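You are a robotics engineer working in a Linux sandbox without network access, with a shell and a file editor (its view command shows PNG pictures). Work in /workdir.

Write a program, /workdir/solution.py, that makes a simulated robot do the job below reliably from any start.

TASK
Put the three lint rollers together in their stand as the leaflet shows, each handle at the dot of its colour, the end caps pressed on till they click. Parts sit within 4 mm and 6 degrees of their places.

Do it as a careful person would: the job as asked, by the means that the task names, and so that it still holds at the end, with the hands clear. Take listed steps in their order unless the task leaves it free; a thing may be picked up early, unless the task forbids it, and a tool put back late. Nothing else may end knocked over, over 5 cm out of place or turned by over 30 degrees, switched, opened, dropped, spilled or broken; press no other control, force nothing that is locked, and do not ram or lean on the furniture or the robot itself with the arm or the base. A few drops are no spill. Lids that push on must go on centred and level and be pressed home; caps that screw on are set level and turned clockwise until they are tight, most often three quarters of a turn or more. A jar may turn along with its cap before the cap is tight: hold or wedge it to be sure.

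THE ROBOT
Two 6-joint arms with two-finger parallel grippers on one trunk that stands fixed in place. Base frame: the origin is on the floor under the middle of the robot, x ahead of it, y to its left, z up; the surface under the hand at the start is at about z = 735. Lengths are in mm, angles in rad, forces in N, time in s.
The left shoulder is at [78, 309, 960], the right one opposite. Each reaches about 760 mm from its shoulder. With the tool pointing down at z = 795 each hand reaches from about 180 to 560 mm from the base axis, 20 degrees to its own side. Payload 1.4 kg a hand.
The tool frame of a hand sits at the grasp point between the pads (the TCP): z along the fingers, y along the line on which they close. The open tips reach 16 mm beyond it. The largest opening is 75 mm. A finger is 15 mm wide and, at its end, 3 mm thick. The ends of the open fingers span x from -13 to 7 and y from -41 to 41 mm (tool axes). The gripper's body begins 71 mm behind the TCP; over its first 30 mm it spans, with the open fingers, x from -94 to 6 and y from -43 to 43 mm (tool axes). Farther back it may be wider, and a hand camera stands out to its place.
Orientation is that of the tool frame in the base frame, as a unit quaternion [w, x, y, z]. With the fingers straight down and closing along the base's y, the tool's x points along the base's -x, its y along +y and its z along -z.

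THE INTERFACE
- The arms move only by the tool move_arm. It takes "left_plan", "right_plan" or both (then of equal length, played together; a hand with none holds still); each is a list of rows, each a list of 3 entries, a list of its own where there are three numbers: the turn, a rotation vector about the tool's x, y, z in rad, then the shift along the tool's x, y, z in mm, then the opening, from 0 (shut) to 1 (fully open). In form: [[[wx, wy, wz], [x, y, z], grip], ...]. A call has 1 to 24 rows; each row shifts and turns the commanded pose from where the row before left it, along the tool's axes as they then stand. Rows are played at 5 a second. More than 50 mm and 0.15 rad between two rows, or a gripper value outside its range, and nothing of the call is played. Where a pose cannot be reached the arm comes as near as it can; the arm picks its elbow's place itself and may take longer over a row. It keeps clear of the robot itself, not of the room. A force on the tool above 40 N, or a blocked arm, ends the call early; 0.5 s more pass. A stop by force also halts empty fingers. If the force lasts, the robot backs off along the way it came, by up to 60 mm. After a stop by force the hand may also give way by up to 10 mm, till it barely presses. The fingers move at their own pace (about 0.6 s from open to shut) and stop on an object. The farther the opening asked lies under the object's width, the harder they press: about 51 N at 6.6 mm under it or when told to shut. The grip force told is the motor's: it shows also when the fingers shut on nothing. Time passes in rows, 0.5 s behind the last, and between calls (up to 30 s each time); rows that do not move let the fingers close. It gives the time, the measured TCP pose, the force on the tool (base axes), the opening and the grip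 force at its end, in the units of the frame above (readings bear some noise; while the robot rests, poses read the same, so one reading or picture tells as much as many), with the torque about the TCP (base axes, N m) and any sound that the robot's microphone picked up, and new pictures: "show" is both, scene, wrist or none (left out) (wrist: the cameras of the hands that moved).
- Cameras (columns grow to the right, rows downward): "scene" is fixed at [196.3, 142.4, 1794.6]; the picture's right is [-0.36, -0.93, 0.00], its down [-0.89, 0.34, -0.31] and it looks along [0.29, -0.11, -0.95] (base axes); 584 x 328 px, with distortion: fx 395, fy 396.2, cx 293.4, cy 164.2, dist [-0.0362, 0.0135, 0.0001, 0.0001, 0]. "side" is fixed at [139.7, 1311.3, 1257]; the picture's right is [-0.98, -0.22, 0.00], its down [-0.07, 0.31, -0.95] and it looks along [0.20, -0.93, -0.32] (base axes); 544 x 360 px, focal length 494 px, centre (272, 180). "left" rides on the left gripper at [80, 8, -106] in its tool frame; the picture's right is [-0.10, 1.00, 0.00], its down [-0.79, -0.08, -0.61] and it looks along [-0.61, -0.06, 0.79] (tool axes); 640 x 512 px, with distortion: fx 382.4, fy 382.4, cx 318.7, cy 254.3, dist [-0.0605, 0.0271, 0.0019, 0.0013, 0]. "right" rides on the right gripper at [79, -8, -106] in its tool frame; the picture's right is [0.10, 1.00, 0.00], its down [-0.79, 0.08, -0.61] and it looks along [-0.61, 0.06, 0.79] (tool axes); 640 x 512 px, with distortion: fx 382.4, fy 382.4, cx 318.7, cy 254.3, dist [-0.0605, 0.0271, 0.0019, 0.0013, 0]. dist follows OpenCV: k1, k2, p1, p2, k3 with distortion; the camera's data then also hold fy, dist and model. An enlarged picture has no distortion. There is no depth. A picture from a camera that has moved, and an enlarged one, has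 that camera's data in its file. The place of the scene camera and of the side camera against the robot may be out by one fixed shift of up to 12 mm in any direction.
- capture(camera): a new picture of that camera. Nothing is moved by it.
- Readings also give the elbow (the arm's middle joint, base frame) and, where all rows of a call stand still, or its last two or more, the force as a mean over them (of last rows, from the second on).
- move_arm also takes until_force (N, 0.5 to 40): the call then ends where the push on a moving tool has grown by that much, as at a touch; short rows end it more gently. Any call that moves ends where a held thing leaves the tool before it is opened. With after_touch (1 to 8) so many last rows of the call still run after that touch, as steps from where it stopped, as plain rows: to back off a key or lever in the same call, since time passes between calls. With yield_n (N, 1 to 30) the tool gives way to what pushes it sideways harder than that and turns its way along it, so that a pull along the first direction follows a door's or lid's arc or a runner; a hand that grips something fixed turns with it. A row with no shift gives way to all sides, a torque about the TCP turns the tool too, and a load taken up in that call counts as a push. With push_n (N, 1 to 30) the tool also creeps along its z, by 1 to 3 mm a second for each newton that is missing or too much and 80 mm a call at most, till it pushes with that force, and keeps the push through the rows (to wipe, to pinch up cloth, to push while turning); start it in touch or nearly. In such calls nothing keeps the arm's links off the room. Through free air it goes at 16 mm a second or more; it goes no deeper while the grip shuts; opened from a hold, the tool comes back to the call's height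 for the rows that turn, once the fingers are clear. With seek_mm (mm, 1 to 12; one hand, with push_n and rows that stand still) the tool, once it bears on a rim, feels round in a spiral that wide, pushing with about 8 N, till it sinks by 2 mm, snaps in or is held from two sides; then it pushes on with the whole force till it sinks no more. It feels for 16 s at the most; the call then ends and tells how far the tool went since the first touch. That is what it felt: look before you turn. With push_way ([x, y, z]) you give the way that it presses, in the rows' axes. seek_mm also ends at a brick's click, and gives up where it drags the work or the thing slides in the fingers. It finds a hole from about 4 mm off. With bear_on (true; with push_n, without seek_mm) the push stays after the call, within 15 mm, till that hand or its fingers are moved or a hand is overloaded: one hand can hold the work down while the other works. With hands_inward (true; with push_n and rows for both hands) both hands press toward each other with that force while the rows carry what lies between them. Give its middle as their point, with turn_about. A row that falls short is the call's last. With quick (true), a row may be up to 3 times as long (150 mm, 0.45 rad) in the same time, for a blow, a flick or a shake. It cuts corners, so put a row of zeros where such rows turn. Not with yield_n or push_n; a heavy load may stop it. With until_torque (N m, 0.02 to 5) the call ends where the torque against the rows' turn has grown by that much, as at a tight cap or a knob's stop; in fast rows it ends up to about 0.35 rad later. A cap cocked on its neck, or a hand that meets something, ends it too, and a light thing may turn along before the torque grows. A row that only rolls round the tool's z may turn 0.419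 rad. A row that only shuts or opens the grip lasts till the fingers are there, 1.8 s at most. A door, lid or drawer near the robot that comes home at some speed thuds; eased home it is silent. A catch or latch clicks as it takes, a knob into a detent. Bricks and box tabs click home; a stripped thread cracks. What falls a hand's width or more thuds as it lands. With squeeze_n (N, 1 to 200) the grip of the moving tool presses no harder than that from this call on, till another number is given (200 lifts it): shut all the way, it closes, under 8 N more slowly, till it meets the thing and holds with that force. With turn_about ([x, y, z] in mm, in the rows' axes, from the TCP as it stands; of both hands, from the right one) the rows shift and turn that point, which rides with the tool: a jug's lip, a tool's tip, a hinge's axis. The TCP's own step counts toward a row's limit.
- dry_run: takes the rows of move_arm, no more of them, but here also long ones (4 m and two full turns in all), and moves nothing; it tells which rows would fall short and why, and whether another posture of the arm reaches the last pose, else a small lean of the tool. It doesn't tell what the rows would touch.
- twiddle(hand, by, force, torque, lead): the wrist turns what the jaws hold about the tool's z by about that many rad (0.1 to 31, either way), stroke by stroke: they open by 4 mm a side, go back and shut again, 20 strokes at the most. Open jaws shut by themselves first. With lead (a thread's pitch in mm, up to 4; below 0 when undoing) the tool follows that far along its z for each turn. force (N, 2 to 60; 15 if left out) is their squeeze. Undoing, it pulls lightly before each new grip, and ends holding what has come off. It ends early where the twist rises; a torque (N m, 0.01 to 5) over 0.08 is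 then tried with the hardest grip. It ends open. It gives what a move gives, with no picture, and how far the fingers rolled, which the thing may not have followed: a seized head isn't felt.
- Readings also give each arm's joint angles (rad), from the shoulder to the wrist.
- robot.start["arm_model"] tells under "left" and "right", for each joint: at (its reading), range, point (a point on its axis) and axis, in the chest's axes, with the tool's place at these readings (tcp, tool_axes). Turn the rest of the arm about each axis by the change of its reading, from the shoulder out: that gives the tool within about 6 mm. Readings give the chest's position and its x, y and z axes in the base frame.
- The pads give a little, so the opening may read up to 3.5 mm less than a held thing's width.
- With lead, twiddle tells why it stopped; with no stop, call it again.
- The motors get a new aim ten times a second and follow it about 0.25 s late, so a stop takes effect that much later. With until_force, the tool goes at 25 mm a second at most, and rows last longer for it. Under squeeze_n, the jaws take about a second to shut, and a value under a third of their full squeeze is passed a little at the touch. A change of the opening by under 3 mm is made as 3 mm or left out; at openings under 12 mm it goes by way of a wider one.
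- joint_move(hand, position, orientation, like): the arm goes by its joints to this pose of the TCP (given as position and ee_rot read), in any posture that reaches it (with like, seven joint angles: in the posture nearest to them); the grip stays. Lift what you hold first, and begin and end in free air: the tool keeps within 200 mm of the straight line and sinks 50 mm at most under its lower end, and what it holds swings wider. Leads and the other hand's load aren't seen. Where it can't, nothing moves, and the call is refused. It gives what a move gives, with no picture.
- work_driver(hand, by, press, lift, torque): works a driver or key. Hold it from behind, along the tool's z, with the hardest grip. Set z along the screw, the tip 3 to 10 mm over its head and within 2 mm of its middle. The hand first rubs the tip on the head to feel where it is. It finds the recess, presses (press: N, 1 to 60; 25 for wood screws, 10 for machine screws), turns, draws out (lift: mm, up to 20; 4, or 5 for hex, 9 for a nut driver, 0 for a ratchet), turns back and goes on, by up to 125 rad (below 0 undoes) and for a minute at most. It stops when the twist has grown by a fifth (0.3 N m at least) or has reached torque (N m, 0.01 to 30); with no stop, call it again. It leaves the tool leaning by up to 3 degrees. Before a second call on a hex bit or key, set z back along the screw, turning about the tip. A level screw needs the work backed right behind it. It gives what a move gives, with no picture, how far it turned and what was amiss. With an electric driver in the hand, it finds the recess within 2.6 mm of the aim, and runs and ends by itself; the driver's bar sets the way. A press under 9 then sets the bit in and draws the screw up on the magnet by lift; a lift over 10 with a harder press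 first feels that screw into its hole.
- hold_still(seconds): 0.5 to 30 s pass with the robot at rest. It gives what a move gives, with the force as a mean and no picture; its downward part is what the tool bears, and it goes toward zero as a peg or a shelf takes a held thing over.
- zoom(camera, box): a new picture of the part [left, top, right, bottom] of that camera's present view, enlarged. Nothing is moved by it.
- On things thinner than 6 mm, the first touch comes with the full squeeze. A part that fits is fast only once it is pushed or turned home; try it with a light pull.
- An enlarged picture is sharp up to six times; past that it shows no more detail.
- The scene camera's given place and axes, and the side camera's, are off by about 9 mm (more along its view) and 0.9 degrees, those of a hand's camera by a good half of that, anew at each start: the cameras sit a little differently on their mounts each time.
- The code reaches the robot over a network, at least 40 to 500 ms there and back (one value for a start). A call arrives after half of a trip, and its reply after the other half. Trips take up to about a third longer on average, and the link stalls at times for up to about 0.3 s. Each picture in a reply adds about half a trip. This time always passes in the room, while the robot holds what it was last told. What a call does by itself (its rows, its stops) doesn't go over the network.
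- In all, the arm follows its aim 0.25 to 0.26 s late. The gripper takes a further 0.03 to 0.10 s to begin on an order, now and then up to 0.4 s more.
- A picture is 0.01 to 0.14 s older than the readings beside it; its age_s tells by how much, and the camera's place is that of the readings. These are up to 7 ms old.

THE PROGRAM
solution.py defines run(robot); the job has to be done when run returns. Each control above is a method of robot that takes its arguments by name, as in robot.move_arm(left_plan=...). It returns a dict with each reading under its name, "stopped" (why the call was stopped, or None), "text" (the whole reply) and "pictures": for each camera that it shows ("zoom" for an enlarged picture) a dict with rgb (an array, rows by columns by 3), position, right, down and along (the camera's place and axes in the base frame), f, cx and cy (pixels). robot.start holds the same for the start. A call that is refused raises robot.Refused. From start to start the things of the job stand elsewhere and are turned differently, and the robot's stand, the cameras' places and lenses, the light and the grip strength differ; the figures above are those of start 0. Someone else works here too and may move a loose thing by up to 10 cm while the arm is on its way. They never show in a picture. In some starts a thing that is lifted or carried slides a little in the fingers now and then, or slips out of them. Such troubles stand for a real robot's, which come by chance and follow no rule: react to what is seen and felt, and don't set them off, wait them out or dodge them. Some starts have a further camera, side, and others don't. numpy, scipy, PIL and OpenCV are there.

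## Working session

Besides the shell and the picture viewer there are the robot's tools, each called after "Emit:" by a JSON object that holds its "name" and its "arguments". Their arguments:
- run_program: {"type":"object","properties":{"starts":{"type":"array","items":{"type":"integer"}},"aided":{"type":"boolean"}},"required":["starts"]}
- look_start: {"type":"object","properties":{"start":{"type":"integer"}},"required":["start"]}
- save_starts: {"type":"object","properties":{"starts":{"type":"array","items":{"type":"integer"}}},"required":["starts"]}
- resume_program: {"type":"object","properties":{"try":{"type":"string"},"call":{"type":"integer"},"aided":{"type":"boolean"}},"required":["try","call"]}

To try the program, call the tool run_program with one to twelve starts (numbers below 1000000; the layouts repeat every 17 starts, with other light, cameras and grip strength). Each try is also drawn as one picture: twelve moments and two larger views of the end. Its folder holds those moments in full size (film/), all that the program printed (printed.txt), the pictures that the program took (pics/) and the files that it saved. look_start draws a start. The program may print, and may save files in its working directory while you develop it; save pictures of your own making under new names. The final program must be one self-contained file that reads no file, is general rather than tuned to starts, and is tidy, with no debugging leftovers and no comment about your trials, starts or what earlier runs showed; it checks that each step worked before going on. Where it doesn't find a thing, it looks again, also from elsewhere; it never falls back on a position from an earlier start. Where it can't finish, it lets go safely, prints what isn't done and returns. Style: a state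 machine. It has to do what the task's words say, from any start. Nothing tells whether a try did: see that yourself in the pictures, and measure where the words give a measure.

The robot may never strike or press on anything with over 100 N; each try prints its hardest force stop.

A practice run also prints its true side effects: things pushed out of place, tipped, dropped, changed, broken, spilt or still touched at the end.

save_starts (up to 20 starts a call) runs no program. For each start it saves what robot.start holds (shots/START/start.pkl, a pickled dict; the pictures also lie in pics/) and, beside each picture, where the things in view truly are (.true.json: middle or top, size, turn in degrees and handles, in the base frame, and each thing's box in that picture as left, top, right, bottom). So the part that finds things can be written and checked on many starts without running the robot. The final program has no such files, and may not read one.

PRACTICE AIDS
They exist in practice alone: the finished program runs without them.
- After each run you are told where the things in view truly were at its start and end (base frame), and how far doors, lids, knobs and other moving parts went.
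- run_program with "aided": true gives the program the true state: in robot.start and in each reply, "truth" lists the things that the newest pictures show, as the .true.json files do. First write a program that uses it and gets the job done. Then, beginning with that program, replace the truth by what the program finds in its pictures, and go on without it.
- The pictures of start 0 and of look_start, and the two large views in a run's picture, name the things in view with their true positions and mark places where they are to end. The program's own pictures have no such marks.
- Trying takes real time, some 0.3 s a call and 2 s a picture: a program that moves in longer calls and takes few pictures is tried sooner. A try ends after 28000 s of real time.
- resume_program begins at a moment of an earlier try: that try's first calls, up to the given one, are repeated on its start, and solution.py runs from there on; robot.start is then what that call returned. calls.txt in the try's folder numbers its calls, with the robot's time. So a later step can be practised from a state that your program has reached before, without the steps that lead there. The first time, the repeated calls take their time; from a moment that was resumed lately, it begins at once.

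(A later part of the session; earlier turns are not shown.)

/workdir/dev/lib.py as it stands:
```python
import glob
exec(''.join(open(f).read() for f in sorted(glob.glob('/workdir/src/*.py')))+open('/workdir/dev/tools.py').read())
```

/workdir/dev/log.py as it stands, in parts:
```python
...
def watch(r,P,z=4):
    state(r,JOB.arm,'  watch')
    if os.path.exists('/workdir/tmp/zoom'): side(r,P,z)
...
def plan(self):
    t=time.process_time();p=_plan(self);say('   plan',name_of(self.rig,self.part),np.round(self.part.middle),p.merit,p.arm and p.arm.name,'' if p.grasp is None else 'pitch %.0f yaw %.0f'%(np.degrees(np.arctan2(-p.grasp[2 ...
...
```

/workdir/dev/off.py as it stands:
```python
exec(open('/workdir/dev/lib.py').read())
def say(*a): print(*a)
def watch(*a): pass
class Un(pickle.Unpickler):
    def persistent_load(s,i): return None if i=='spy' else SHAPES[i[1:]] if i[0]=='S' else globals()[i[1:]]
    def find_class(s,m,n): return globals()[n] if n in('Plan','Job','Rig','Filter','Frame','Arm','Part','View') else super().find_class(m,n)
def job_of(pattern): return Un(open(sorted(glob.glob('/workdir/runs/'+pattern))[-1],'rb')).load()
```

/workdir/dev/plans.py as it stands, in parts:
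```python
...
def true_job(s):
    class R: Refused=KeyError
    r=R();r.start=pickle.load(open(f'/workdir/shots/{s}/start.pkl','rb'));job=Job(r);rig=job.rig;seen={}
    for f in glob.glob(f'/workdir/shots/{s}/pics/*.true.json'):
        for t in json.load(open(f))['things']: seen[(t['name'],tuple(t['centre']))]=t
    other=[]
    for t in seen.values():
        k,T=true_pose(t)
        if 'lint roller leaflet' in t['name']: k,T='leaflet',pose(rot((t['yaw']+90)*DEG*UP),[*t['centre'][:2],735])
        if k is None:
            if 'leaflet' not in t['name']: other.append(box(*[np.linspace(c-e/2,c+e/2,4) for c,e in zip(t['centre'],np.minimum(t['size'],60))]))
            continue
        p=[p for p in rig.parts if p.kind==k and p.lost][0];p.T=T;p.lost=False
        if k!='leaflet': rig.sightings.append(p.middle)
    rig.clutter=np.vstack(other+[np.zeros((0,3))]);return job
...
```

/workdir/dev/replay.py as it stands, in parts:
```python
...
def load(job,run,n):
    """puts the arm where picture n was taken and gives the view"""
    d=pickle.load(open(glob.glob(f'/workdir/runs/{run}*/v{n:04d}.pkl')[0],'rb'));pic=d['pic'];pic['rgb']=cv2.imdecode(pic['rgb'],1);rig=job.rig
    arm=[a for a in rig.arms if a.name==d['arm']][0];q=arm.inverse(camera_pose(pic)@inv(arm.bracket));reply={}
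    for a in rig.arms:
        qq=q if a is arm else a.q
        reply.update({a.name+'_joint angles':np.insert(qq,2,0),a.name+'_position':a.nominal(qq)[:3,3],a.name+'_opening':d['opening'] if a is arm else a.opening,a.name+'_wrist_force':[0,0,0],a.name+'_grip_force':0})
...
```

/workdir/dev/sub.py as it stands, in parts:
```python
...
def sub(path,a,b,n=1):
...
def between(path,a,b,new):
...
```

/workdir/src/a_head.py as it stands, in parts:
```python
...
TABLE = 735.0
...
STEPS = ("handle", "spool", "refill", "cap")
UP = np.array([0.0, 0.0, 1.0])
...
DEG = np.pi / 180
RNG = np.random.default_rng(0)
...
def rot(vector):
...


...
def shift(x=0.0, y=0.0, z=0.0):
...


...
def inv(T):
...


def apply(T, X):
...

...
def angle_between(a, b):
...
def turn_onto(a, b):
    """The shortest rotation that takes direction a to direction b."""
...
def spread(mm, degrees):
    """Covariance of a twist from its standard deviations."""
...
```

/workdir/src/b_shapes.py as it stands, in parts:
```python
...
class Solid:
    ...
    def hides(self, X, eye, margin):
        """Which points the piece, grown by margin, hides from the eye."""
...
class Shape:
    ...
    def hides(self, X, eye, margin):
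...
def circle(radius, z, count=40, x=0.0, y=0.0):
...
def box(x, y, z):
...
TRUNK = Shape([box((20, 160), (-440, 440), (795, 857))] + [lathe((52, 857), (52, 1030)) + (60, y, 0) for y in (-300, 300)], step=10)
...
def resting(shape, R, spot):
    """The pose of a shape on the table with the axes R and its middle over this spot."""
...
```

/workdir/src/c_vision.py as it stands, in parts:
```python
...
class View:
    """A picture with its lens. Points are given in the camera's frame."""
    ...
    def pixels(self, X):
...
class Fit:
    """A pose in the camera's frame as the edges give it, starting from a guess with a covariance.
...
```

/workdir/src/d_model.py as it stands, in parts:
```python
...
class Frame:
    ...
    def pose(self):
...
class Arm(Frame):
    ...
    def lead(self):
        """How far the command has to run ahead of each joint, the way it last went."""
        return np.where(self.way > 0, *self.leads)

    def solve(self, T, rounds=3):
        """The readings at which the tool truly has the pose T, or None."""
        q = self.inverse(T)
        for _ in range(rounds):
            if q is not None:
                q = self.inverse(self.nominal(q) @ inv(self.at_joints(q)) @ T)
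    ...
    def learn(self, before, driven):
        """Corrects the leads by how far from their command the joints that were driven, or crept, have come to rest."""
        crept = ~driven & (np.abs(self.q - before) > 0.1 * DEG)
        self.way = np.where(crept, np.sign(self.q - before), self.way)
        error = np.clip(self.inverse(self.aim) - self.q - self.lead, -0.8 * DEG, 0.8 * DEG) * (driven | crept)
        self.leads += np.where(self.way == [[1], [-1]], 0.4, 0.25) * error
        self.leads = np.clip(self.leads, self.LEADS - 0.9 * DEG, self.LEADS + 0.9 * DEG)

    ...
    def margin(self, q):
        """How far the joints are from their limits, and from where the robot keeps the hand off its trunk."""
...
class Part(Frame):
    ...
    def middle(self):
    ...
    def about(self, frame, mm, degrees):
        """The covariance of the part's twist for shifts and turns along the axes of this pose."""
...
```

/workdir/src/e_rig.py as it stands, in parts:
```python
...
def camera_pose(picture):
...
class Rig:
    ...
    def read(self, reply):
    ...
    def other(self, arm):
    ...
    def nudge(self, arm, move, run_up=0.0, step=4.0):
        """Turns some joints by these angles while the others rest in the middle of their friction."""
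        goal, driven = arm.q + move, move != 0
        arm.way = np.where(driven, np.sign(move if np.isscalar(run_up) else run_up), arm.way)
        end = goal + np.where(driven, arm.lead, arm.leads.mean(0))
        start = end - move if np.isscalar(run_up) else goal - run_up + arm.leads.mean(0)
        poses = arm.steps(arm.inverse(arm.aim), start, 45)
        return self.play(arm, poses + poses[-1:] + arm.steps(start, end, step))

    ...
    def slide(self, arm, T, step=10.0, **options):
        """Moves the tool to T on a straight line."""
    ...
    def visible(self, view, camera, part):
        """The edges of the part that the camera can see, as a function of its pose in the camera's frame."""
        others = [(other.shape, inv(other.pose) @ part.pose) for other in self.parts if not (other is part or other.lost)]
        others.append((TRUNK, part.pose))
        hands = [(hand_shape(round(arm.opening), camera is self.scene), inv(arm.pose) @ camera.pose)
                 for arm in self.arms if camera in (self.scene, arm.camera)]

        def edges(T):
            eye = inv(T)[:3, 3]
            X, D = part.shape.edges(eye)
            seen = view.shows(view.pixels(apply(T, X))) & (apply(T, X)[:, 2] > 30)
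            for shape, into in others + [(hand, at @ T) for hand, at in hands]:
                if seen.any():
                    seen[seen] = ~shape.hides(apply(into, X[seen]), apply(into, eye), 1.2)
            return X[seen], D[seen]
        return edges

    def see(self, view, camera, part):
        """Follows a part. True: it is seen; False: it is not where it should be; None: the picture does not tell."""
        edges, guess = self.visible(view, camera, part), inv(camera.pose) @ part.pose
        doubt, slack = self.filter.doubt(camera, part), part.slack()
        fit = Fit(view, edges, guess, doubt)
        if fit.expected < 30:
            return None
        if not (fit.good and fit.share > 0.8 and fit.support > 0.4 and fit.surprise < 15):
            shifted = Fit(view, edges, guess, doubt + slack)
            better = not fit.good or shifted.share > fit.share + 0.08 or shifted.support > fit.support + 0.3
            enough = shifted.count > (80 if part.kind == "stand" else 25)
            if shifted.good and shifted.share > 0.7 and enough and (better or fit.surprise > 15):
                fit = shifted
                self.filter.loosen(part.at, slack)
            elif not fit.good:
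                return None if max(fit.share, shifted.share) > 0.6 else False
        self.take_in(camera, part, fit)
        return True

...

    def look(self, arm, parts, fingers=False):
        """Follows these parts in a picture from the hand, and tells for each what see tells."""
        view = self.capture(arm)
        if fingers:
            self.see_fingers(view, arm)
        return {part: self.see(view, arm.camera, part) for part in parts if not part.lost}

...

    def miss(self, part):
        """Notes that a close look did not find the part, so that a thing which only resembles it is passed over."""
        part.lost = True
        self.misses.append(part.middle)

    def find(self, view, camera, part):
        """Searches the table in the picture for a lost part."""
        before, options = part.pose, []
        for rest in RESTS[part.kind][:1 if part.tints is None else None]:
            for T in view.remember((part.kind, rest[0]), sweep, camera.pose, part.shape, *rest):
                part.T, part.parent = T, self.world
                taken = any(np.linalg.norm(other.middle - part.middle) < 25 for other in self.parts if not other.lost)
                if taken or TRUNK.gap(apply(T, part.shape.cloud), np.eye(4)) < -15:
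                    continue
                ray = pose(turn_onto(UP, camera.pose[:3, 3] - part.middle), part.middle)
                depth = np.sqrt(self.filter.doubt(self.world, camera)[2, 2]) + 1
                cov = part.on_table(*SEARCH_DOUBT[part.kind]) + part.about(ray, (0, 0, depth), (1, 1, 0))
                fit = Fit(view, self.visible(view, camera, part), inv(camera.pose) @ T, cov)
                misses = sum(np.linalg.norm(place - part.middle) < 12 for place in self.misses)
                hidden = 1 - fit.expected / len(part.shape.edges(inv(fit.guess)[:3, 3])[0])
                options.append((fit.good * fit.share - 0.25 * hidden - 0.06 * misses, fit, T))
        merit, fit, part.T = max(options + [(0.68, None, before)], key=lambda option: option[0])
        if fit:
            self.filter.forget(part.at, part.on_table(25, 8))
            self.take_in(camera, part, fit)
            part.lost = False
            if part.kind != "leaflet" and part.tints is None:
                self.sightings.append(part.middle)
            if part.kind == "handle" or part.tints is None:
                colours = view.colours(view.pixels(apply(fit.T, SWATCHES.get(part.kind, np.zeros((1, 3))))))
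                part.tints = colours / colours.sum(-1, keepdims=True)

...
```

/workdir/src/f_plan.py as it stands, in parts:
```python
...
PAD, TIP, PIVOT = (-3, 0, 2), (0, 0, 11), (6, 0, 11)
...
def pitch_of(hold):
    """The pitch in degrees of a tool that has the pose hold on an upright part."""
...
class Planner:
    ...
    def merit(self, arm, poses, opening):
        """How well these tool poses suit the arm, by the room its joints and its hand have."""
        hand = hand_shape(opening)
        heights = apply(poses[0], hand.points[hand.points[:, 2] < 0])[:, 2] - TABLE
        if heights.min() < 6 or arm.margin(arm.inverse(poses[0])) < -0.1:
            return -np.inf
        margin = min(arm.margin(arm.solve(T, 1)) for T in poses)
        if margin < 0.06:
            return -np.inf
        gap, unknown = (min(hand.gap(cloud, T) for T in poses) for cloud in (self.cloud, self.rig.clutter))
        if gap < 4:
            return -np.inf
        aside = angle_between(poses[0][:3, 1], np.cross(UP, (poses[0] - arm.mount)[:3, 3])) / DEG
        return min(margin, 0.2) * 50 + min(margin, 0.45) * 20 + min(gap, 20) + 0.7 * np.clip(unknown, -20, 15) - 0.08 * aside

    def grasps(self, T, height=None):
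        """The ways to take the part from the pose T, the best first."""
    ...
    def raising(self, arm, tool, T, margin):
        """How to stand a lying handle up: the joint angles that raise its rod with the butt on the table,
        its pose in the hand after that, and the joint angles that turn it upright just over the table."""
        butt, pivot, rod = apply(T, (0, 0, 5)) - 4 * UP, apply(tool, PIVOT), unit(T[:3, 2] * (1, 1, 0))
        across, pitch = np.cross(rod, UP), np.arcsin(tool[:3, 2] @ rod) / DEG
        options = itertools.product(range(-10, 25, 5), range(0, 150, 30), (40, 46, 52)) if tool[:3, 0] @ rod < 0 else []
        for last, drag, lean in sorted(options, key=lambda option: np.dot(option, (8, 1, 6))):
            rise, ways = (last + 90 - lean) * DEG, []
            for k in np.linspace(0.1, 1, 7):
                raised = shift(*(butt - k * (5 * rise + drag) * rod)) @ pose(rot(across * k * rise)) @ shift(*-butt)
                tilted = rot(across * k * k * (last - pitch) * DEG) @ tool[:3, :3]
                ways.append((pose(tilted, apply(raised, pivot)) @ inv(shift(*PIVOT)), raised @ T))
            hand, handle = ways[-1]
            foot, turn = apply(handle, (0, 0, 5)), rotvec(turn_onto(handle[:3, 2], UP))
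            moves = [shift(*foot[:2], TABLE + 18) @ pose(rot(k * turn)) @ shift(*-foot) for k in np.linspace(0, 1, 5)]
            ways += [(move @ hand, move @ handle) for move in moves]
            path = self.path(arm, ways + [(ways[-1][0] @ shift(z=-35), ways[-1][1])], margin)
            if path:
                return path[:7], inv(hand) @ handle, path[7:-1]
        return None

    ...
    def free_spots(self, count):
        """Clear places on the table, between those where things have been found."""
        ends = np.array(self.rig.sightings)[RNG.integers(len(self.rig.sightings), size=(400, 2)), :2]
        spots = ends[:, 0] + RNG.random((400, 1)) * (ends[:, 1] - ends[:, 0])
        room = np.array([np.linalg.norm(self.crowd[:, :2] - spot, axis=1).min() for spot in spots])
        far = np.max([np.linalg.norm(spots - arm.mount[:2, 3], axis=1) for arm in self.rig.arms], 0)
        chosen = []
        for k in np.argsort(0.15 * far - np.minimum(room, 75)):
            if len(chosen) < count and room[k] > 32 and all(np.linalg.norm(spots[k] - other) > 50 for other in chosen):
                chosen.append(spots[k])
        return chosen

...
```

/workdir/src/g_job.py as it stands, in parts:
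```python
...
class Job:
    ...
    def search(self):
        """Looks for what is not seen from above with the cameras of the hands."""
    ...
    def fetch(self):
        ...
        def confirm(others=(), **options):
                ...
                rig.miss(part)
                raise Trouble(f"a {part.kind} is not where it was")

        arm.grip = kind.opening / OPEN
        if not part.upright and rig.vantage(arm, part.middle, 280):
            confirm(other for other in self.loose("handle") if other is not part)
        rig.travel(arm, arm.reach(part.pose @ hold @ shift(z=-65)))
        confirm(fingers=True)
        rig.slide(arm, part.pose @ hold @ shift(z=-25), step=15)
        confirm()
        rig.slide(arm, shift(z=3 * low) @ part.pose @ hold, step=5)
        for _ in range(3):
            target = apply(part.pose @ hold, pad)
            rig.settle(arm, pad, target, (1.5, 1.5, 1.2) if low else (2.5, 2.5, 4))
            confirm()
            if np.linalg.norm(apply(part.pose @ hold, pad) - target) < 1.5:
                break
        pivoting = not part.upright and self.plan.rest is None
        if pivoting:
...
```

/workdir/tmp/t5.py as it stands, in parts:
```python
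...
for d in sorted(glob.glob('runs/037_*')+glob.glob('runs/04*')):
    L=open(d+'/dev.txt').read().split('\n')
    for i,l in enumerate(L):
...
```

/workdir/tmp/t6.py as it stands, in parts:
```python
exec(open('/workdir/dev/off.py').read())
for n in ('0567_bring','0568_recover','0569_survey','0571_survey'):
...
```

View /workdir/runs/040_start25/film/10_793s.png

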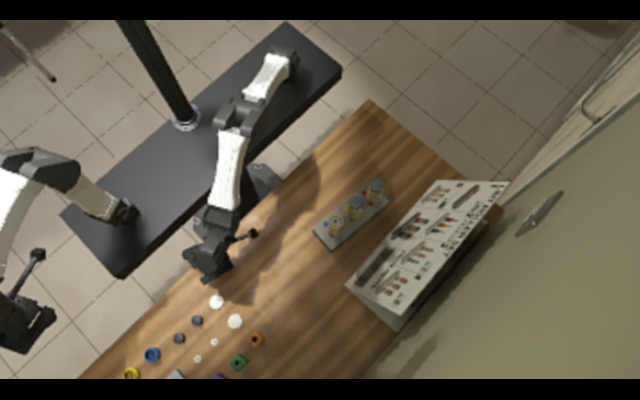

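```bash
cd /workdir && cat > tmp/t7.py <<'E'
import glob,re,sys,numpy as np
exec(open('/workdir/dev/off.py').read())
for pat in sys.argv[1:]:
  for d in sorted(glob.glob(f'/workdir/runs/{pat}_*')):
    s=re.findall(r'settle (True|False) (\d+)',open(d+'/dev.txt').read())
    n=np.array([int(x[1]) for x in s]);f=sum(x[0]=='False' for x in s)
    try:
        job=job_of(d.split('/')[-1]+'/job*_choose.pkl');L=np.round(job.rig.arms[0].leads/DEG,1).tolist()
    except Exception as e: L=repr(e)[:40]
    print(d.split('/')[-1],len(n),'mean %.1f'%n.mean(),'fail',f,L)
E
python3 tmp/t7.py 037 040; cat dev/x13.py | head -30; grep -n "def learn" -A8 tmp/bak4/d_model.py
```

```text
037_start0 17 mean 3.3 fail 2 [[0.3, 0.8, 0.5, 0.5, 0.5, 0.4], [-0.3, -0.9, -0.6, -0.3, -0.5, -0.4]]
037_start16 29 mean 1.9 fail 1 [[0.3, 0.9, 0.2, 0.9, 0.5, 0.4], [-0.2, -0.9, -0.6, -0.5, -0.4, -0.4]]
037_start19 42 mean 4.1 fail 5 [[0.3, 0.9, 0.1, 0.5, 0.5, 0.4], [-0.3, -0.9, -0.6, -0.1, -0.6, -0.4]]
037_start22 29 mean 1.7 fail 0 [[0.2, 0.9, 0.1, 0.4, 0.6, 0.4], [-0.3, -0.9, -0.6, -0.5, -0.2, -0.4]]
037_start24 31 mean 2.5 fail 3 [[0.5, 0.6, 0.6, 0.3, 0.5, 0.4], [-0.3, -0.9, -0.6, -0.3, -0.3, -0.4]]
037_start28 41 mean 2.9 fail 4 [[0.2, 0.6, 0.3, 0.3, 0.4, 0.4], [-0.4, -0.9, -0.6, -0.4, -0.3, -0.4]]
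040_start0 24 mean 2.7 fail 0 [[0.1, 0.6, -0.0, 0.3, 0.4, 0.1], [-0.0, -0.4, 0.1, -0.3, -0.0, 0.0]]
040_start20 23 mean 2.4 fail 0 [[0.1, 0.7, -0.2, 0.5, 0.3, 0.0], [-0.1, -0.7, -0.5, 0.1, -0.4, -0.0]]
040_start21 31 mean 1.8 fail 0 [[0.1, 0.8, 0.2, 0.4, -0.1, 0.0], [-0.0, -0.6, -0.2, -0.2, -0.3, 0.0]]
040_start23 35 mean 1.7 fail 0 [[-0.0, 0.9, 0.1, 0.6, 0.3, -0.0], [-0.2, -0.5, -0.8, -0.2, -0.3, 0.0]]
040_start25 32 mean 2.2 fail 1 [[0.3, 1.2, 0.3, 0.2, 0.2, 0.1], [0.1, -0.1, 0.1, -0.2, -0.2, 0.1]]
040_start26 35 mean 2.2 fail 1 [[0.0, 0.8, -0.0, 0.6, 0.3, 0.0], [0.0, -0.8, -0.5, -0.3, -0.4, 0.1]]
040_start27 29 mean 1.9 fail 0 [[0.1, 0.8, 0.0, 0.3, 0.3, 0.1], [-0.0, -0.2, -0.1, -0.3, -0.3, -0.1]]
040_start29 26 mean 1.3 fail 0 [[0.1, 0.8, 0.2, 0.4, 0.2, 0.1], [-0.2, -0.9, -0.6, -0.3, -0.2, -0.1]]
def experiment(job):
    say('q',np.degrees(job.arm.q),'levers',job.arm.levers(job.part.T[:3,3])*DEG)
    try: job.insert()
    except Trouble as t: say(t)
165:    def learn(self, goal, moved):
166-        """Corrects the leads by what the joints that moved fell short of their goal."""
167-        short = np.clip(goal - self.q, -0.8 * DEG, 0.8 * DEG) * moved
168-        self.leads[(self.way < 0).astype(int), np.arange(6)] += 0.35 * short
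169-        self.leads = np.clip(self.leads, self.LEADS - 0.9 * DEG, self.LEADS + 0.9 * DEG)
170-
171-    def levers(self, point):
172-        """How a point of the tool moves with each joint."""
173-        here = apply(self.pose, point)
```

```bash
cd /workdir && cat > tmp/t8.py <<'E'
import glob,re,sys,numpy as np
np.set_printoptions(precision=1,suppress=True)
for pat in sys.argv[1:]:
  F=[];I=[];R=[];H=[]
  for d in sorted(glob.glob(f'/workdir/runs/{pat}_*')):
    first=False;z=None
    for l in open(d+'/dev.txt'):
        if ' FETCH ' in l: first='F'
        if ' INSERT ' in l: first='I'
        m=re.search(r'settle \w+ \d+ \[(.*?)\]',l)
        if m and first: (F if first=='F' else I).append(np.array(m[1].split(),float));first=False
        m=re.search(r' (LIFT|BRING|SET_DOWN) \w+ [lr] \[(.*?)\]',l)
        if m:
            if m[1]=='LIFT': z=float(m[2].split()[2])
            elif z: H.append(float(m[2].split()[2])-z);z=None
  F=np.array(F);I=np.array(I)
  print(pat,'fetch mean',F.mean(0),'std',F.std(0),'insert',I.mean(0),I.std(0),'lift',np.percentile(H,[0,5,50,95,100]))
E
python3 tmp/t8.py 037 040
```

```text
037 fetch mean [-0.9 -0.1  0.8] std [1.6 1.2 2.3] insert [0.1 0.5 9.4] [1.8 1.4 2.3] lift [27.  27.5 34.  36.  36. ]
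040 fetch mean [-1.6  0.3  0.6] std [2.  1.9 2.4] insert [-0.1 -0.4  9.6] [1.7 1.3 2.2] lift [18. 24. 32. 36. 38.]
```

```bash
cd /workdir && cat > tmp/t9.py <<'E'
exec(open('/workdir/dev/off.py').read())
ims=[]
for s in range(17):
    seen={}
    for f in glob.glob(f'/workdir/shots/{s}/pics/*.true.json'):
        for t in json.load(open(f))['things']: seen[(t['name'],tuple(t['centre']))]=t
    lid=min(t['centre'][0] for t in seen.values() if 'pot lid' in t['name'])
    P=[(k,T) for k,T in map(true_pose,seen.values()) if k in STEPS]
    xs=[T[0,3] for k,T in P if k!='handle'];b=[T[:2,3].round() for k,T in P if k=='handle']
    start=pickle.load(open(f'/workdir/shots/{s}/start.pkl','rb'));p=start['pictures']['scene'];v=View(p);C=inv(camera_pose(p))
    g=box(np.arange(100,900,2.),np.arange(750,-450,-2.),[735]);u=v.pixels(apply(C,g)).reshape(400,600,2).astype(np.float32)
    im=cv2.remap(p['rgb'],u,None,cv2.INTER_LINEAR)[::-1].copy()
    for x in range(100,900,100): cv2.line(im,(0,int(400-(x-100)/2)),(12,int(400-(x-100)/2)),(255,255,0))
    cv2.line(im,(0,int(400-(lid-125-100)/2)),(600,int(400-(lid-125-100)/2)),(0,255,0))
    for k,T in P: cv2.circle(im,(int((750-T[1,3])/2),int(400-(T[0,3]-100)/2)),3,(255,0,255),-1)
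    ims.append(cv2.resize(im,None,fx=.6,fy=.6,interpolation=cv2.INTER_AREA))
    print(s,'edge',lid-125,'parts',round(min(xs)),'butts',[x.tolist() for x in b])
ims+= [ims[0]*0]*3
cv2.imwrite('tmp/m.jpg',np.vstack([np.hstack(ims[i:i+4]) for i in range(0,20,4)])[...,::-1])
E
python3 tmp/t9.py
```

```text
0 edge 300.0 parts 356 butts [[430.0, 408.0], [426.0, 463.0], [405.0, 314.0]]
1 edge 200.0 parts 241 butts [[404.0, 460.0], [289.0, 523.0], [316.0, 401.0]]
2 edge 300.0 parts 368 butts [[412.0, 355.0], [422.0, 422.0], [443.0, 284.0]]
3 edge 250.0 parts 311 butts [[391.0, 459.0], [392.0, 525.0], [392.0, 383.0]]
4 edge 250.0 parts 297 butts [[411.0, 464.0], [402.0, 522.0], [383.0, 396.0]]
5 edge 150.0 parts 194 butts [[256.0, 451.0], [237.0, 528.0], [234.0, 380.0]]
6 edge 200.0 parts 243 butts [[325.0, 509.0], [333.0, 568.0], [300.0, 457.0]]
7 edge 300.0 parts 351 butts [[395.0, 408.0], [443.0, 482.0], [425.0, 345.0]]
8 edge 250.0 parts 297 butts [[391.0, 361.0], [397.0, 424.0], [372.0, 298.0]]
9 edge 200.0 parts 243 butts [[279.0, 455.0], [301.0, 515.0], [243.0, 392.0]]
10 edge 250.0 parts 301 butts [[373.0, 460.0], [397.0, 521.0], [395.0, 380.0]]
11 edge 150.0 parts 199 butts [[248.0, 413.0], [275.0, 473.0], [275.0, 345.0]]
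12 edge 150.0 parts 204 butts [[270.0, 453.0], [275.0, 523.0], [262.0, 394.0]]
13 edge 150.0 parts 197 butts [[240.0, 464.0], [275.0, 523.0], [262.0, 390.0]]
14 edge 150.0 parts 186 butts [[287.0, 364.0], [249.0, 420.0], [288.0, 283.0]]
15 edge 250.0 parts 293 butts [[375.0, 409.0], [343.0, 481.0], [406.0, 347.0]]
16 edge 150.0 parts 201 butts [[285.0, 399.0], [275.0, 473.0], [264.0, 348.0]]
```

View /workdir/tmp/m.jpg

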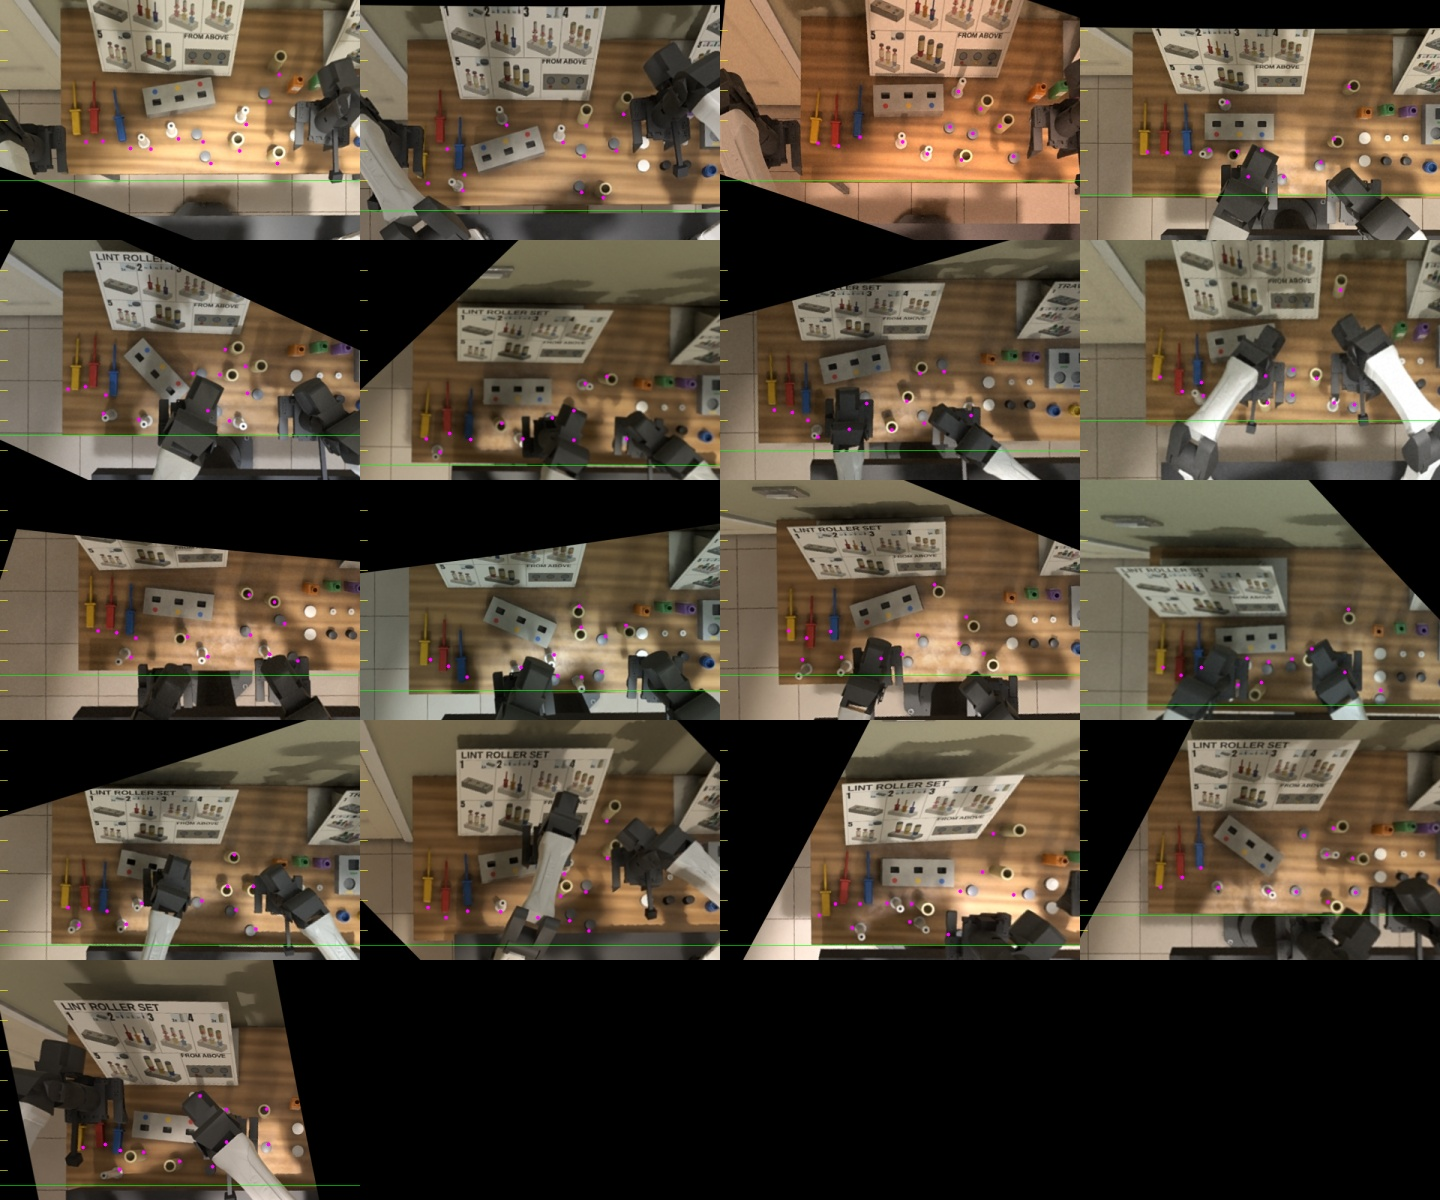

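```bash
cd /workdir && mkdir -p tmp/bak5 && cp src/*.py tmp/bak5/ && cat dev/sub.py && cat > tmp/e.py <<'E'
exec(open('/workdir/dev/sub.py').read())
sub(D,'''        """How far the command has to run ahead of each joint, the way it last went."""
        return np.where(self.way > 0, *self.leads)
''','''        """How far the command has to run ahead of each joint, the way it last went."""
        return np.where(self.way > 0, *self.LEADS)

    @property
    def fine_lead(self):
        """The same for small, slow moves, as learnt from those so far."""
        return np.where(self.way > 0, *self.leads)
''')
sub(D,"self.q - self.lead, -0.8","self.q - self.fine_lead, -0.8")
sub(E,"np.where(driven, arm.lead, arm.leads.mean(0))","np.where(driven, arm.fine_lead, arm.leads.mean(0))")
sub(E,'''        others = [(other.shape, inv(other.pose) @ part.pose) for other in self.parts if not (other is part or other.lost)]
        others.append((TRUNK, part.pose))
''','''        others = [(other.shape, inv(other.pose) @ part.pose, 1.2) for other in self.parts if not (other is part or other.lost)]
        others.append((TRUNK, part.pose, 15))
''')
sub(E,'''            for shape, into in others + [(hand, at @ T) for hand, at in hands]:
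                if seen.any():
                    seen[seen] = ~shape.hides(apply(into, X[seen]), apply(into, eye), 1.2)''','''            for shape, into, margin in others + [(hand, at @ T, 1.2) for hand, at in hands]:
                if seen.any():
                    seen[seen] = ~shape.hides(apply(into, X[seen]), apply(into, eye), margin)''')
sub(E,'''    def see(self, view, camera, part):
        """Follows a part. True: it is seen; False: it is not where it should be; None: the picture does not tell."""
        edges, guess = self.visible(view, camera, part), inv(camera.pose) @ part.pose
        doubt, slack = self.filter.doubt(camera, part), part.slack()
''','''    def see(self, view, camera, part, still=False):
        """Follows a part, also where it has shifted a little, unless it is taken to be still.

        True: it is seen; False: it is not where it should be; None: the picture does not tell.
        """
        edges, guess = self.visible(view, camera, part), inv(camera.pose) @ part.pose
        doubt, slack = self.filter.doubt(camera, part), part.slack() * (not still)
''')
sub(E,'''    def look(self, arm, parts, fingers=False):''','''    def look(self, arm, parts, fingers=False, still=False):''')
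sub(E,'''self.see(view, arm.camera, part) for part in parts if not part.lost}''','''self.see(view, arm.camera, part, still) for part in parts if not part.lost}''')
sub(E,'''                self.sightings.append(part.middle)''','''                self.sightings += [part.middle, part.pose[:3, 3]]''')
sub(E,'''    def miss(self, part):''','''    def inland(self, points):
        """How far these points lie inside the box round all places where things were found, which is surely table."""
        places = np.array(self.sightings)[:, :2]
        return np.minimum(points[..., :2] - places.min(0), places.max(0) - points[..., :2]).min(-1)

    def miss(self, part):''')
sub(F,'''            rise, ways = (last + 90 - lean) * DEG, []
''','''            if drag and self.rig.inland(butt - drag * rod) < -12:
                continue
            rise, ways = (last + 90 - lean) * DEG, []
''')
sub(F,'''            moves = [shift(*foot[:2], TABLE + 18) @ pose(rot(k * turn)) @ shift(*-foot) for k in np.linspace(0, 1, 5)]
''','''            moves = [shift(*(foot + k * (butt + 35 * rod - foot))[:2], TABLE + 18) @ pose(rot(k * turn)) @ shift(*-foot)
                     for k in np.linspace(0, 1, 5)]
''')
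sub(F,'''        room = np.array([np.linalg.norm(self.crowd[:, :2] - spot, axis=1).min() for spot in spots])
''','''        room = np.minimum([np.linalg.norm(self.crowd[:, :2] - spot, axis=1).min() for spot in spots], self.rig.inland(spots) + 25)
''')
sub(F,'''        aside = angle_between(poses[0][:3, 1], np.cross(UP, (poses[0] - arm.mount)[:3, 3])) / DEG
        return min(margin, 0.2) * 50 + min(margin, 0.45) * 20 + min(gap, 20) + 0.7 * np.clip(unknown, -20, 15) - 0.08 * aside
''','''        aside = angle_between(poses[0][:3, 1], np.cross(UP, (poses[0] - arm.mount)[:3, 3])) / DEG
        change = RNG.uniform(0, 5 * int(self.part.failures))    # what has failed is tried in another way
        return min(margin, 0.2) * 50 + min(margin, 0.45) * 20 + min(gap, 20) + 0.7 * np.clip(unknown, -20, 15) - 0.08 * aside - change
''')
sub(G,'''        rig.slide(arm, part.pose @ hold @ shift(z=-25), step=15)
        confirm()
''','''        rig.slide(arm, part.pose @ hold @ shift(z=-25), step=15)
        confirm(still=not part.upright)    # the fingers' shadow across a rod looks like its end
''')
sub(G,'''            confirm()
            if np.linalg.norm''','''            confirm(still=not part.upright)
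            if np.linalg.norm''')
E
python3 tmp/e.py; sed -i 's/rig.sightings.append(p.middle)/rig.sightings+=[p.middle,p.pose[:3,3]]/' dev/plans.py
cat > tmp/t10.py <<'E'
exec(open('/workdir/dev/off.py').read())
import re
np.set_printoptions(precision=1,suppress=True)
for d in sorted(glob.glob('/workdir/runs/040_*')):
    L=open(d+'/dev.txt').read().split('\n')
    job=job_of(d.split('/')[-1]+'/job*_choose.pkl');rig=job.rig;arm=job.arm=rig.arms[0]
    for p in rig.parts: p.lost=True
    part=job.part=[p for p in rig.parts if p.kind=='handle'][0]
    for i,l in enumerate(L):
        if 'STAND_HANDLE' in l and any('RAISE_HANDLE' in x for x in L[i-3:i]):
            m=re.search(r'in hand \[(.*?)\] a(\d+).*true \[(.*?)\]',l);P=np.array(m[1].split(),float);a=float(m[2])*DEG
            n=int(re.search(r' v(\d+) ',L[i+1])[1]);s=pickle.load(open(f'{d}/v{n:04d}.pkl','rb'));pic=dict(s['pic']);pic['rgb']=cv2.imdecode(pic['rgb'],1);view=View(pic)
            arm.opening=s['opening'];arm.camera.T=s['mount'];part.parent=arm;part.lost=False
            z=np.array([-np.sin(a),0,-np.cos(a)]);R=np.column_stack([[0,1,0],np.cross(z,[0,1,0]),z]);before=pose(R,P-140*z)
            pivot=shift(*apply(before, apply(inv(before), PIVOT) * UP));out=[]
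            for angle in (-10,0,8,16,24,32):
                part.T = pivot @ pose(rot([0, angle * DEG, 0])) @ inv(pivot) @ before
                doubt = part.about(arm.pose @ pivot, (3, 0.7, 3), (2, 5, 2)) + spread((0, 0, 10), (0, 0, 6))
                f=Fit(view, rig.visible(view, arm.camera, part), inv(arm.camera.pose) @ part.pose, doubt);T=arm.camera.T@f.T
                out.append(f'a{pitch_of(inv(T)) if 0 else np.degrees(np.arctan2(-T[0,2],-T[2,2])):.0f}:{f.count}/{f.share:.2f}/s{f.surprise:.0f}')
            w=[x for x in L[i+1:i+14] if ' watch' in x]
            t0=np.array(re.search(r'true \[(.*?)\]',L[max(j for j in range(i) if 'RAISE_HANDLE' in L[j])])[1].split(),float)
            e=[np.array(re.search(r'true \[(.*?)\]',x)[1].split(),float)[0]-t0[0] for x in w[:1]]
            print(d[-2:],n,re.search(r' a(\d+)',w[0])[0],np.array(e),' '.join(out))
E
python3 tmp/t10.py
```

```text
A,B,C,D,E,F=['/workdir/src/'+n for n in('a_head.py','b_shapes.py','c_vision.py','d_model.py','e_rig.py','f_plan.py')];G='/workdir/src/g_job.py'
L='/workdir/dev/log.py'
def sub(path,a,b,n=1):
    s=open(path).read();assert s.count(a)>=1,(path,a);open(path,'w').write(s.replace(a,b) if n==0 else s.replace(a,b,n))
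def between(path,a,b,new):
    s=open(path).read();i=s.index(a);j=s.index(b,i);open(path,'w').write(s[:i]+new+s[j:])
t0 59  a44 [0.2] a38:82/0.92/s13 a45:76/0.99/s9 a46:76/0.99/s7 a47:69/0.92/s6 a48:66/0.90/s16 a51:55/0.92/s21
t0 132  a43 [3.9] a40:77/0.93/s4 a42:80/0.99/s0 a43:80/0.99/s2 a43:79/0.99/s8 a44:78/0.99/s19 a47:58/0.98/s26
t0 271  a47 [0.2] a41:72/0.87/s19 a44:74/0.95/s6 a46:74/0.99/s7 a49:73/0.99/s22 a48:61/0.88/s13 a50:56/0.93/s23
20 69  a45 [0.2] a43:85/0.98/s13 a44:84/0.98/s3 a45:82/0.99/s4 a43:83/0.98/s18 a47:82/0.98/s33 a51:57/0.83/s41
20 160  a51 [-31.5] a24:48/0.38/s5 a44:50/0.53/s6 a57:55/0.70/s11 a76:65/0.86/s32 a77:58/0.81/s16 a78:57/0.79/s7
20 260  a45 [1.2] a40:80/0.87/s14 a43:83/0.92/s5 a45:84/0.98/s10 a45:80/0.92/s26 a53:63/0.76/s7 a51:65/0.84/s21
21 51  a43 [-0.6] a36:79/0.74/s7 a43:92/0.97/s5 a44:91/0.97/s8 a46:90/0.97/s26 a59:64/0.80/s25 a52:65/0.80/s18
21 137  a46 [0.7] a41:84/0.88/s17 a46:89/0.99/s9 a48:88/1.00/s8 a50:87/1.00/s22 a54:71/0.90/s6 a53:68/0.89/s18
21 210  a44 [3.] a42:83/0.86/s20 a45:88/0.95/s9 a46:86/0.95/s10 a48:90/0.97/s27 a51:69/0.74/s17 a59:59/0.81/s10
23 55  a43 [0.7] a41:83/0.95/s5 a43:83/0.99/s1 a44:83/0.99/s1 a44:81/0.99/s7 a54:60/0.90/s5 a49:61/0.90/s26
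23 144  a44 [2.8] a40:79/0.91/s13 a45:82/0.98/s6 a47:80/0.98/s9 a49:78/0.96/s25 a51:62/0.93/s12 a54:60/0.88/s16
23 299  a44 [2.4] a40:82/0.94/s24 a41:82/0.95/s5 a46:77/0.97/s4 a48:75/0.96/s18 a46:76/0.94/s50 a49:58/0.92/s26
25 51  a45 [0.7] a42:103/0.99/s8 a43:103/1.00/s2 a43:102/1.00/s4 a44:100/0.99/s13 a45:99/0.99/s27 a46:96/0.96/s47
25 133  a46 [1.2] a40:96/0.94/s18 a43:98/0.99/s5 a44:97/0.99/s9 a45:96/1.00/s26 a49:89/0.92/s46 a53:84/0.86/s63
25 215  a73 [0.7] a41:60/0.55/s11 a61:57/0.83/s18 a64:56/0.81/s11 a66:59/0.87/s5 a67:60/0.91/s1 a69:59/0.91/s1
26 171  a63 [-17.9] a34:64/0.63/s6 a51:67/0.88/s10 a53:65/0.90/s5 a59:65/0.92/s6 a61:65/0.97/s6 a65:51/0.89/s5
26 349  a44 [0.3] a41:77/0.95/s19 a44:77/1.00/s6 a45:75/1.00/s8 a47:73/0.99/s27 a45:63/0.86/s18 a50:56/0.97/s22
27 57  a44 [0.1] a36:86/0.75/s6 a44:100/0.98/s7 a45:98/0.97/s8 a46:99/0.99/s25 a49:94/0.94/s58 a56:75/0.79/s44
27 121  a47 [1.2] a40:94/0.88/s18 a45:97/0.96/s10 a46:95/0.96/s10 a48:99/0.97/s25 a47:80/0.79/s19 a58:61/0.72/s12
27 193  a47 [1.] a41:95/0.90/s20 a43:97/0.93/s5 a44:96/0.94/s7 a44:93/0.91/s26 a48:89/0.88/s48 a61:48/0.59/s12
29 54  a45 [0.7] a41:101/0.97/s20 a43:103/1.00/s4 a44:103/0.99/s9 a45:100/0.98/s29 a49:93/0.91/s65 a51:93/0.90/s71
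29 170  a45 [0.8] a41:101/0.97/s28 a43:101/0.99/s7 a44:100/0.99/s8 a45:98/0.99/s28 a46:92/0.91/s57 a48:80/0.81/s37
29 245  a44 [-1.1] a40:98/0.93/s20 a42:94/0.90/s4 a43:95/0.92/s7 a44:97/0.95/s26 a46:71/0.70/s16 a56:62/0.68/s12
```

```bash
cd /workdir && cat > tmp/e.py <<'E'
exec(open('/workdir/dev/sub.py').read())
between(G,'''            rest = resting(part.shape, turn_onto(part.pose[:3, 2], UP)''','''        return self.release

    def lift''','''            watch(rig, part.middle, 3)
            rest = resting(part.shape, turn_onto(part.pose[:3, 2], UP) @ part.pose[:3, :3], part.middle[:2])
            tools = [shift(z=height) @ rest @ inv(part.T) for height in (10, -2)]
            if min(arm.margin(arm.solve(tool)) for tool in tools) < 0.03:
                rest = resting(part.shape, part.pose[:3, :3], part.middle[:2])
            if angle_between(part.pose[:3, 2], rest[:3, 2]) < 1.5 * DEG:
                break
            rig.slide(arm, tools[0], step=8, rest=1)
        self.plan = self.plan._replace(rest=rest)
''')
E
python3 tmp/e.py; export OMP_NUM_THREADS=1; time (echo 0 1 2 3 4 5 6 7 8 9 10 11 12 13 14 15 16 | xargs -n 9 -P 2 python3 dev/plans.py | sort -n | cut -c1-150)
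```

```text
0 15s l49/p15^40l47/p30 l49/p22^40l47/p22 l48/p22^40l47/p22 l43/p38 l44/p30 l45/p30 l42/p38 r35/p55 l43/p30 l39/p30 l39/p22 l36/p46
1 21s l48/p-0^40l47/p15 l47/p15^40l47/p15 l46/p-0^40l47/p15 l44/p22 l45/p15 l44/p22 l45/p15 l41/p30 l42/p38 l40/p15 l38/p15 l40/p15
2 14s l40/p22^40l48/p30 l49/p15^40l47/p30 l46/p15^40l46/p38 l45/p30 l37/p46 l42/p46 l43/p46 l41/p38 r42/p55 l37/p38 l39/p30 l38/p38
3 18s l47/p8^40l48/p22 l48/p15^40l48/p22 l47/p22^40l47/p22 l33/p15 l45/p30 l43/p30 l44/p30 l42/p22 r41/p55 l37/p30 l39/p22 l40/p22
4 20s l46/p8^40l48/p15 l48/p22^40l49/p15 l47/p22^40l48/p22 l44/p22 l44/p22 l44/p22 l45/p22 l44/p22 l45/p22 l40/p15 l40/p22 l40/p22
5 23s l37/p15>l44/p22^40l49/p15 l44/p-10^40l47/p15 l43/p-10^40l46/p15 l39/p38 l46/p22 l32/p8 l44/p22 l42/p22 l44/p22 l35/p30 l32/p15 l34/p15
6 18s l43/p-0^40l48/p15 l48/p8^40l47/p15 l47/p15^40l47/p22 l43/p22 l41/p22 l45/p22 l46/p22 l42/p30 l42/p22 l39/p15 l39/p22 l40/p22
7 14s l35/p15^40l48/p22 l48/p15^40l47/p30 l48/p30^40l46/p30 l45/p30 l45/p30 l43/p38 l45/p30 l41/p30 r32/p55 l39/p22 l39/p30 l38/p30
8 16s l48/p8^40l49/p22 l49/p8^40l48/p22 l48/p15^40l47/p22 l45/p22 l43/p30 l44/p30 l45/p22 l41/p30 r44/p38 l40/p22 l38/p38 l39/p30
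9 23s l41/p-20/t0>l48/p15 l48/p-0^40l48/p15 l45/p-0^40l47/p15 l42/p22 l44/p22 l43/p22 l45/p22 l43/p30 r44/p38 l37/p22 l40/p22 l38/p22
10 18s l47/p8^40l48/p22 l47/p8^40l47/p22 l48/p22^40l46/p22 l44/p22 l42/p30 l43/p30 l44/p22 l43/p22 l42/p22 l40/p22 l39/p22 l39/p22
11 28s l31/p-10/t0>l47/p15 l46/p-10^40l47/p15 l47/p-0^40l46/p22 l40/p22 l29/p8 l44/p22 l34/p-0 l44/p22 r45/p30 l37/p22 r37/p38 r38/p-28>l38/p22
12 28s l42/p-10^40l49/p15 l48/p-0^40l48/p15 l47/p-0^40l47/p15 l44/p22 l46/p-20>l44/p22 l39/p15 l45/p22 l43/p22 l42/p15 l38/p22 l39/p22 r42/p-28>l38/p2
13 22s l36/p-10^40l48/p15 l45/p-10^40l47/p15 l47/p-0^40l46/p15 l42/p22 l46/p22 l41/p22 l45/p15 l44/p22 r43/p46 l31/p8 l40/p15 l39/p-28>l38/p22
14 25s l41/p-10^40l49/p15 l44/p-10^40l47/p15 l46/p-10^40l47/p22 l45/p22 l28/p8 l41/p-20>r39/p46 l44/p22 l44/p22 r44/p30 l40/p15 r29/p-28>l37/p15 l39/p
15 16s l49/p15^40l48/p22 l49/p8^40l49/p22 l47/p8^40l48/p15 l43/p30 l44/p22 l46/p22 l43/p38 l43/p30 l43/p38 l40/p22 l39/p22 l40/p22
16 32s l37/p-10/t0>l47/p22 l49/p15^40l48/p15 l47/p-0^40l47/p15 r45/p30 l45/p22 l35/p-20>l45/p22 r32/p46 r40/p38 l43/p22 r39/p22 l31/p-20>l39/p15 l40/p
real	3m12.974s
user	5m41.478s
sys	0m0.155s
```

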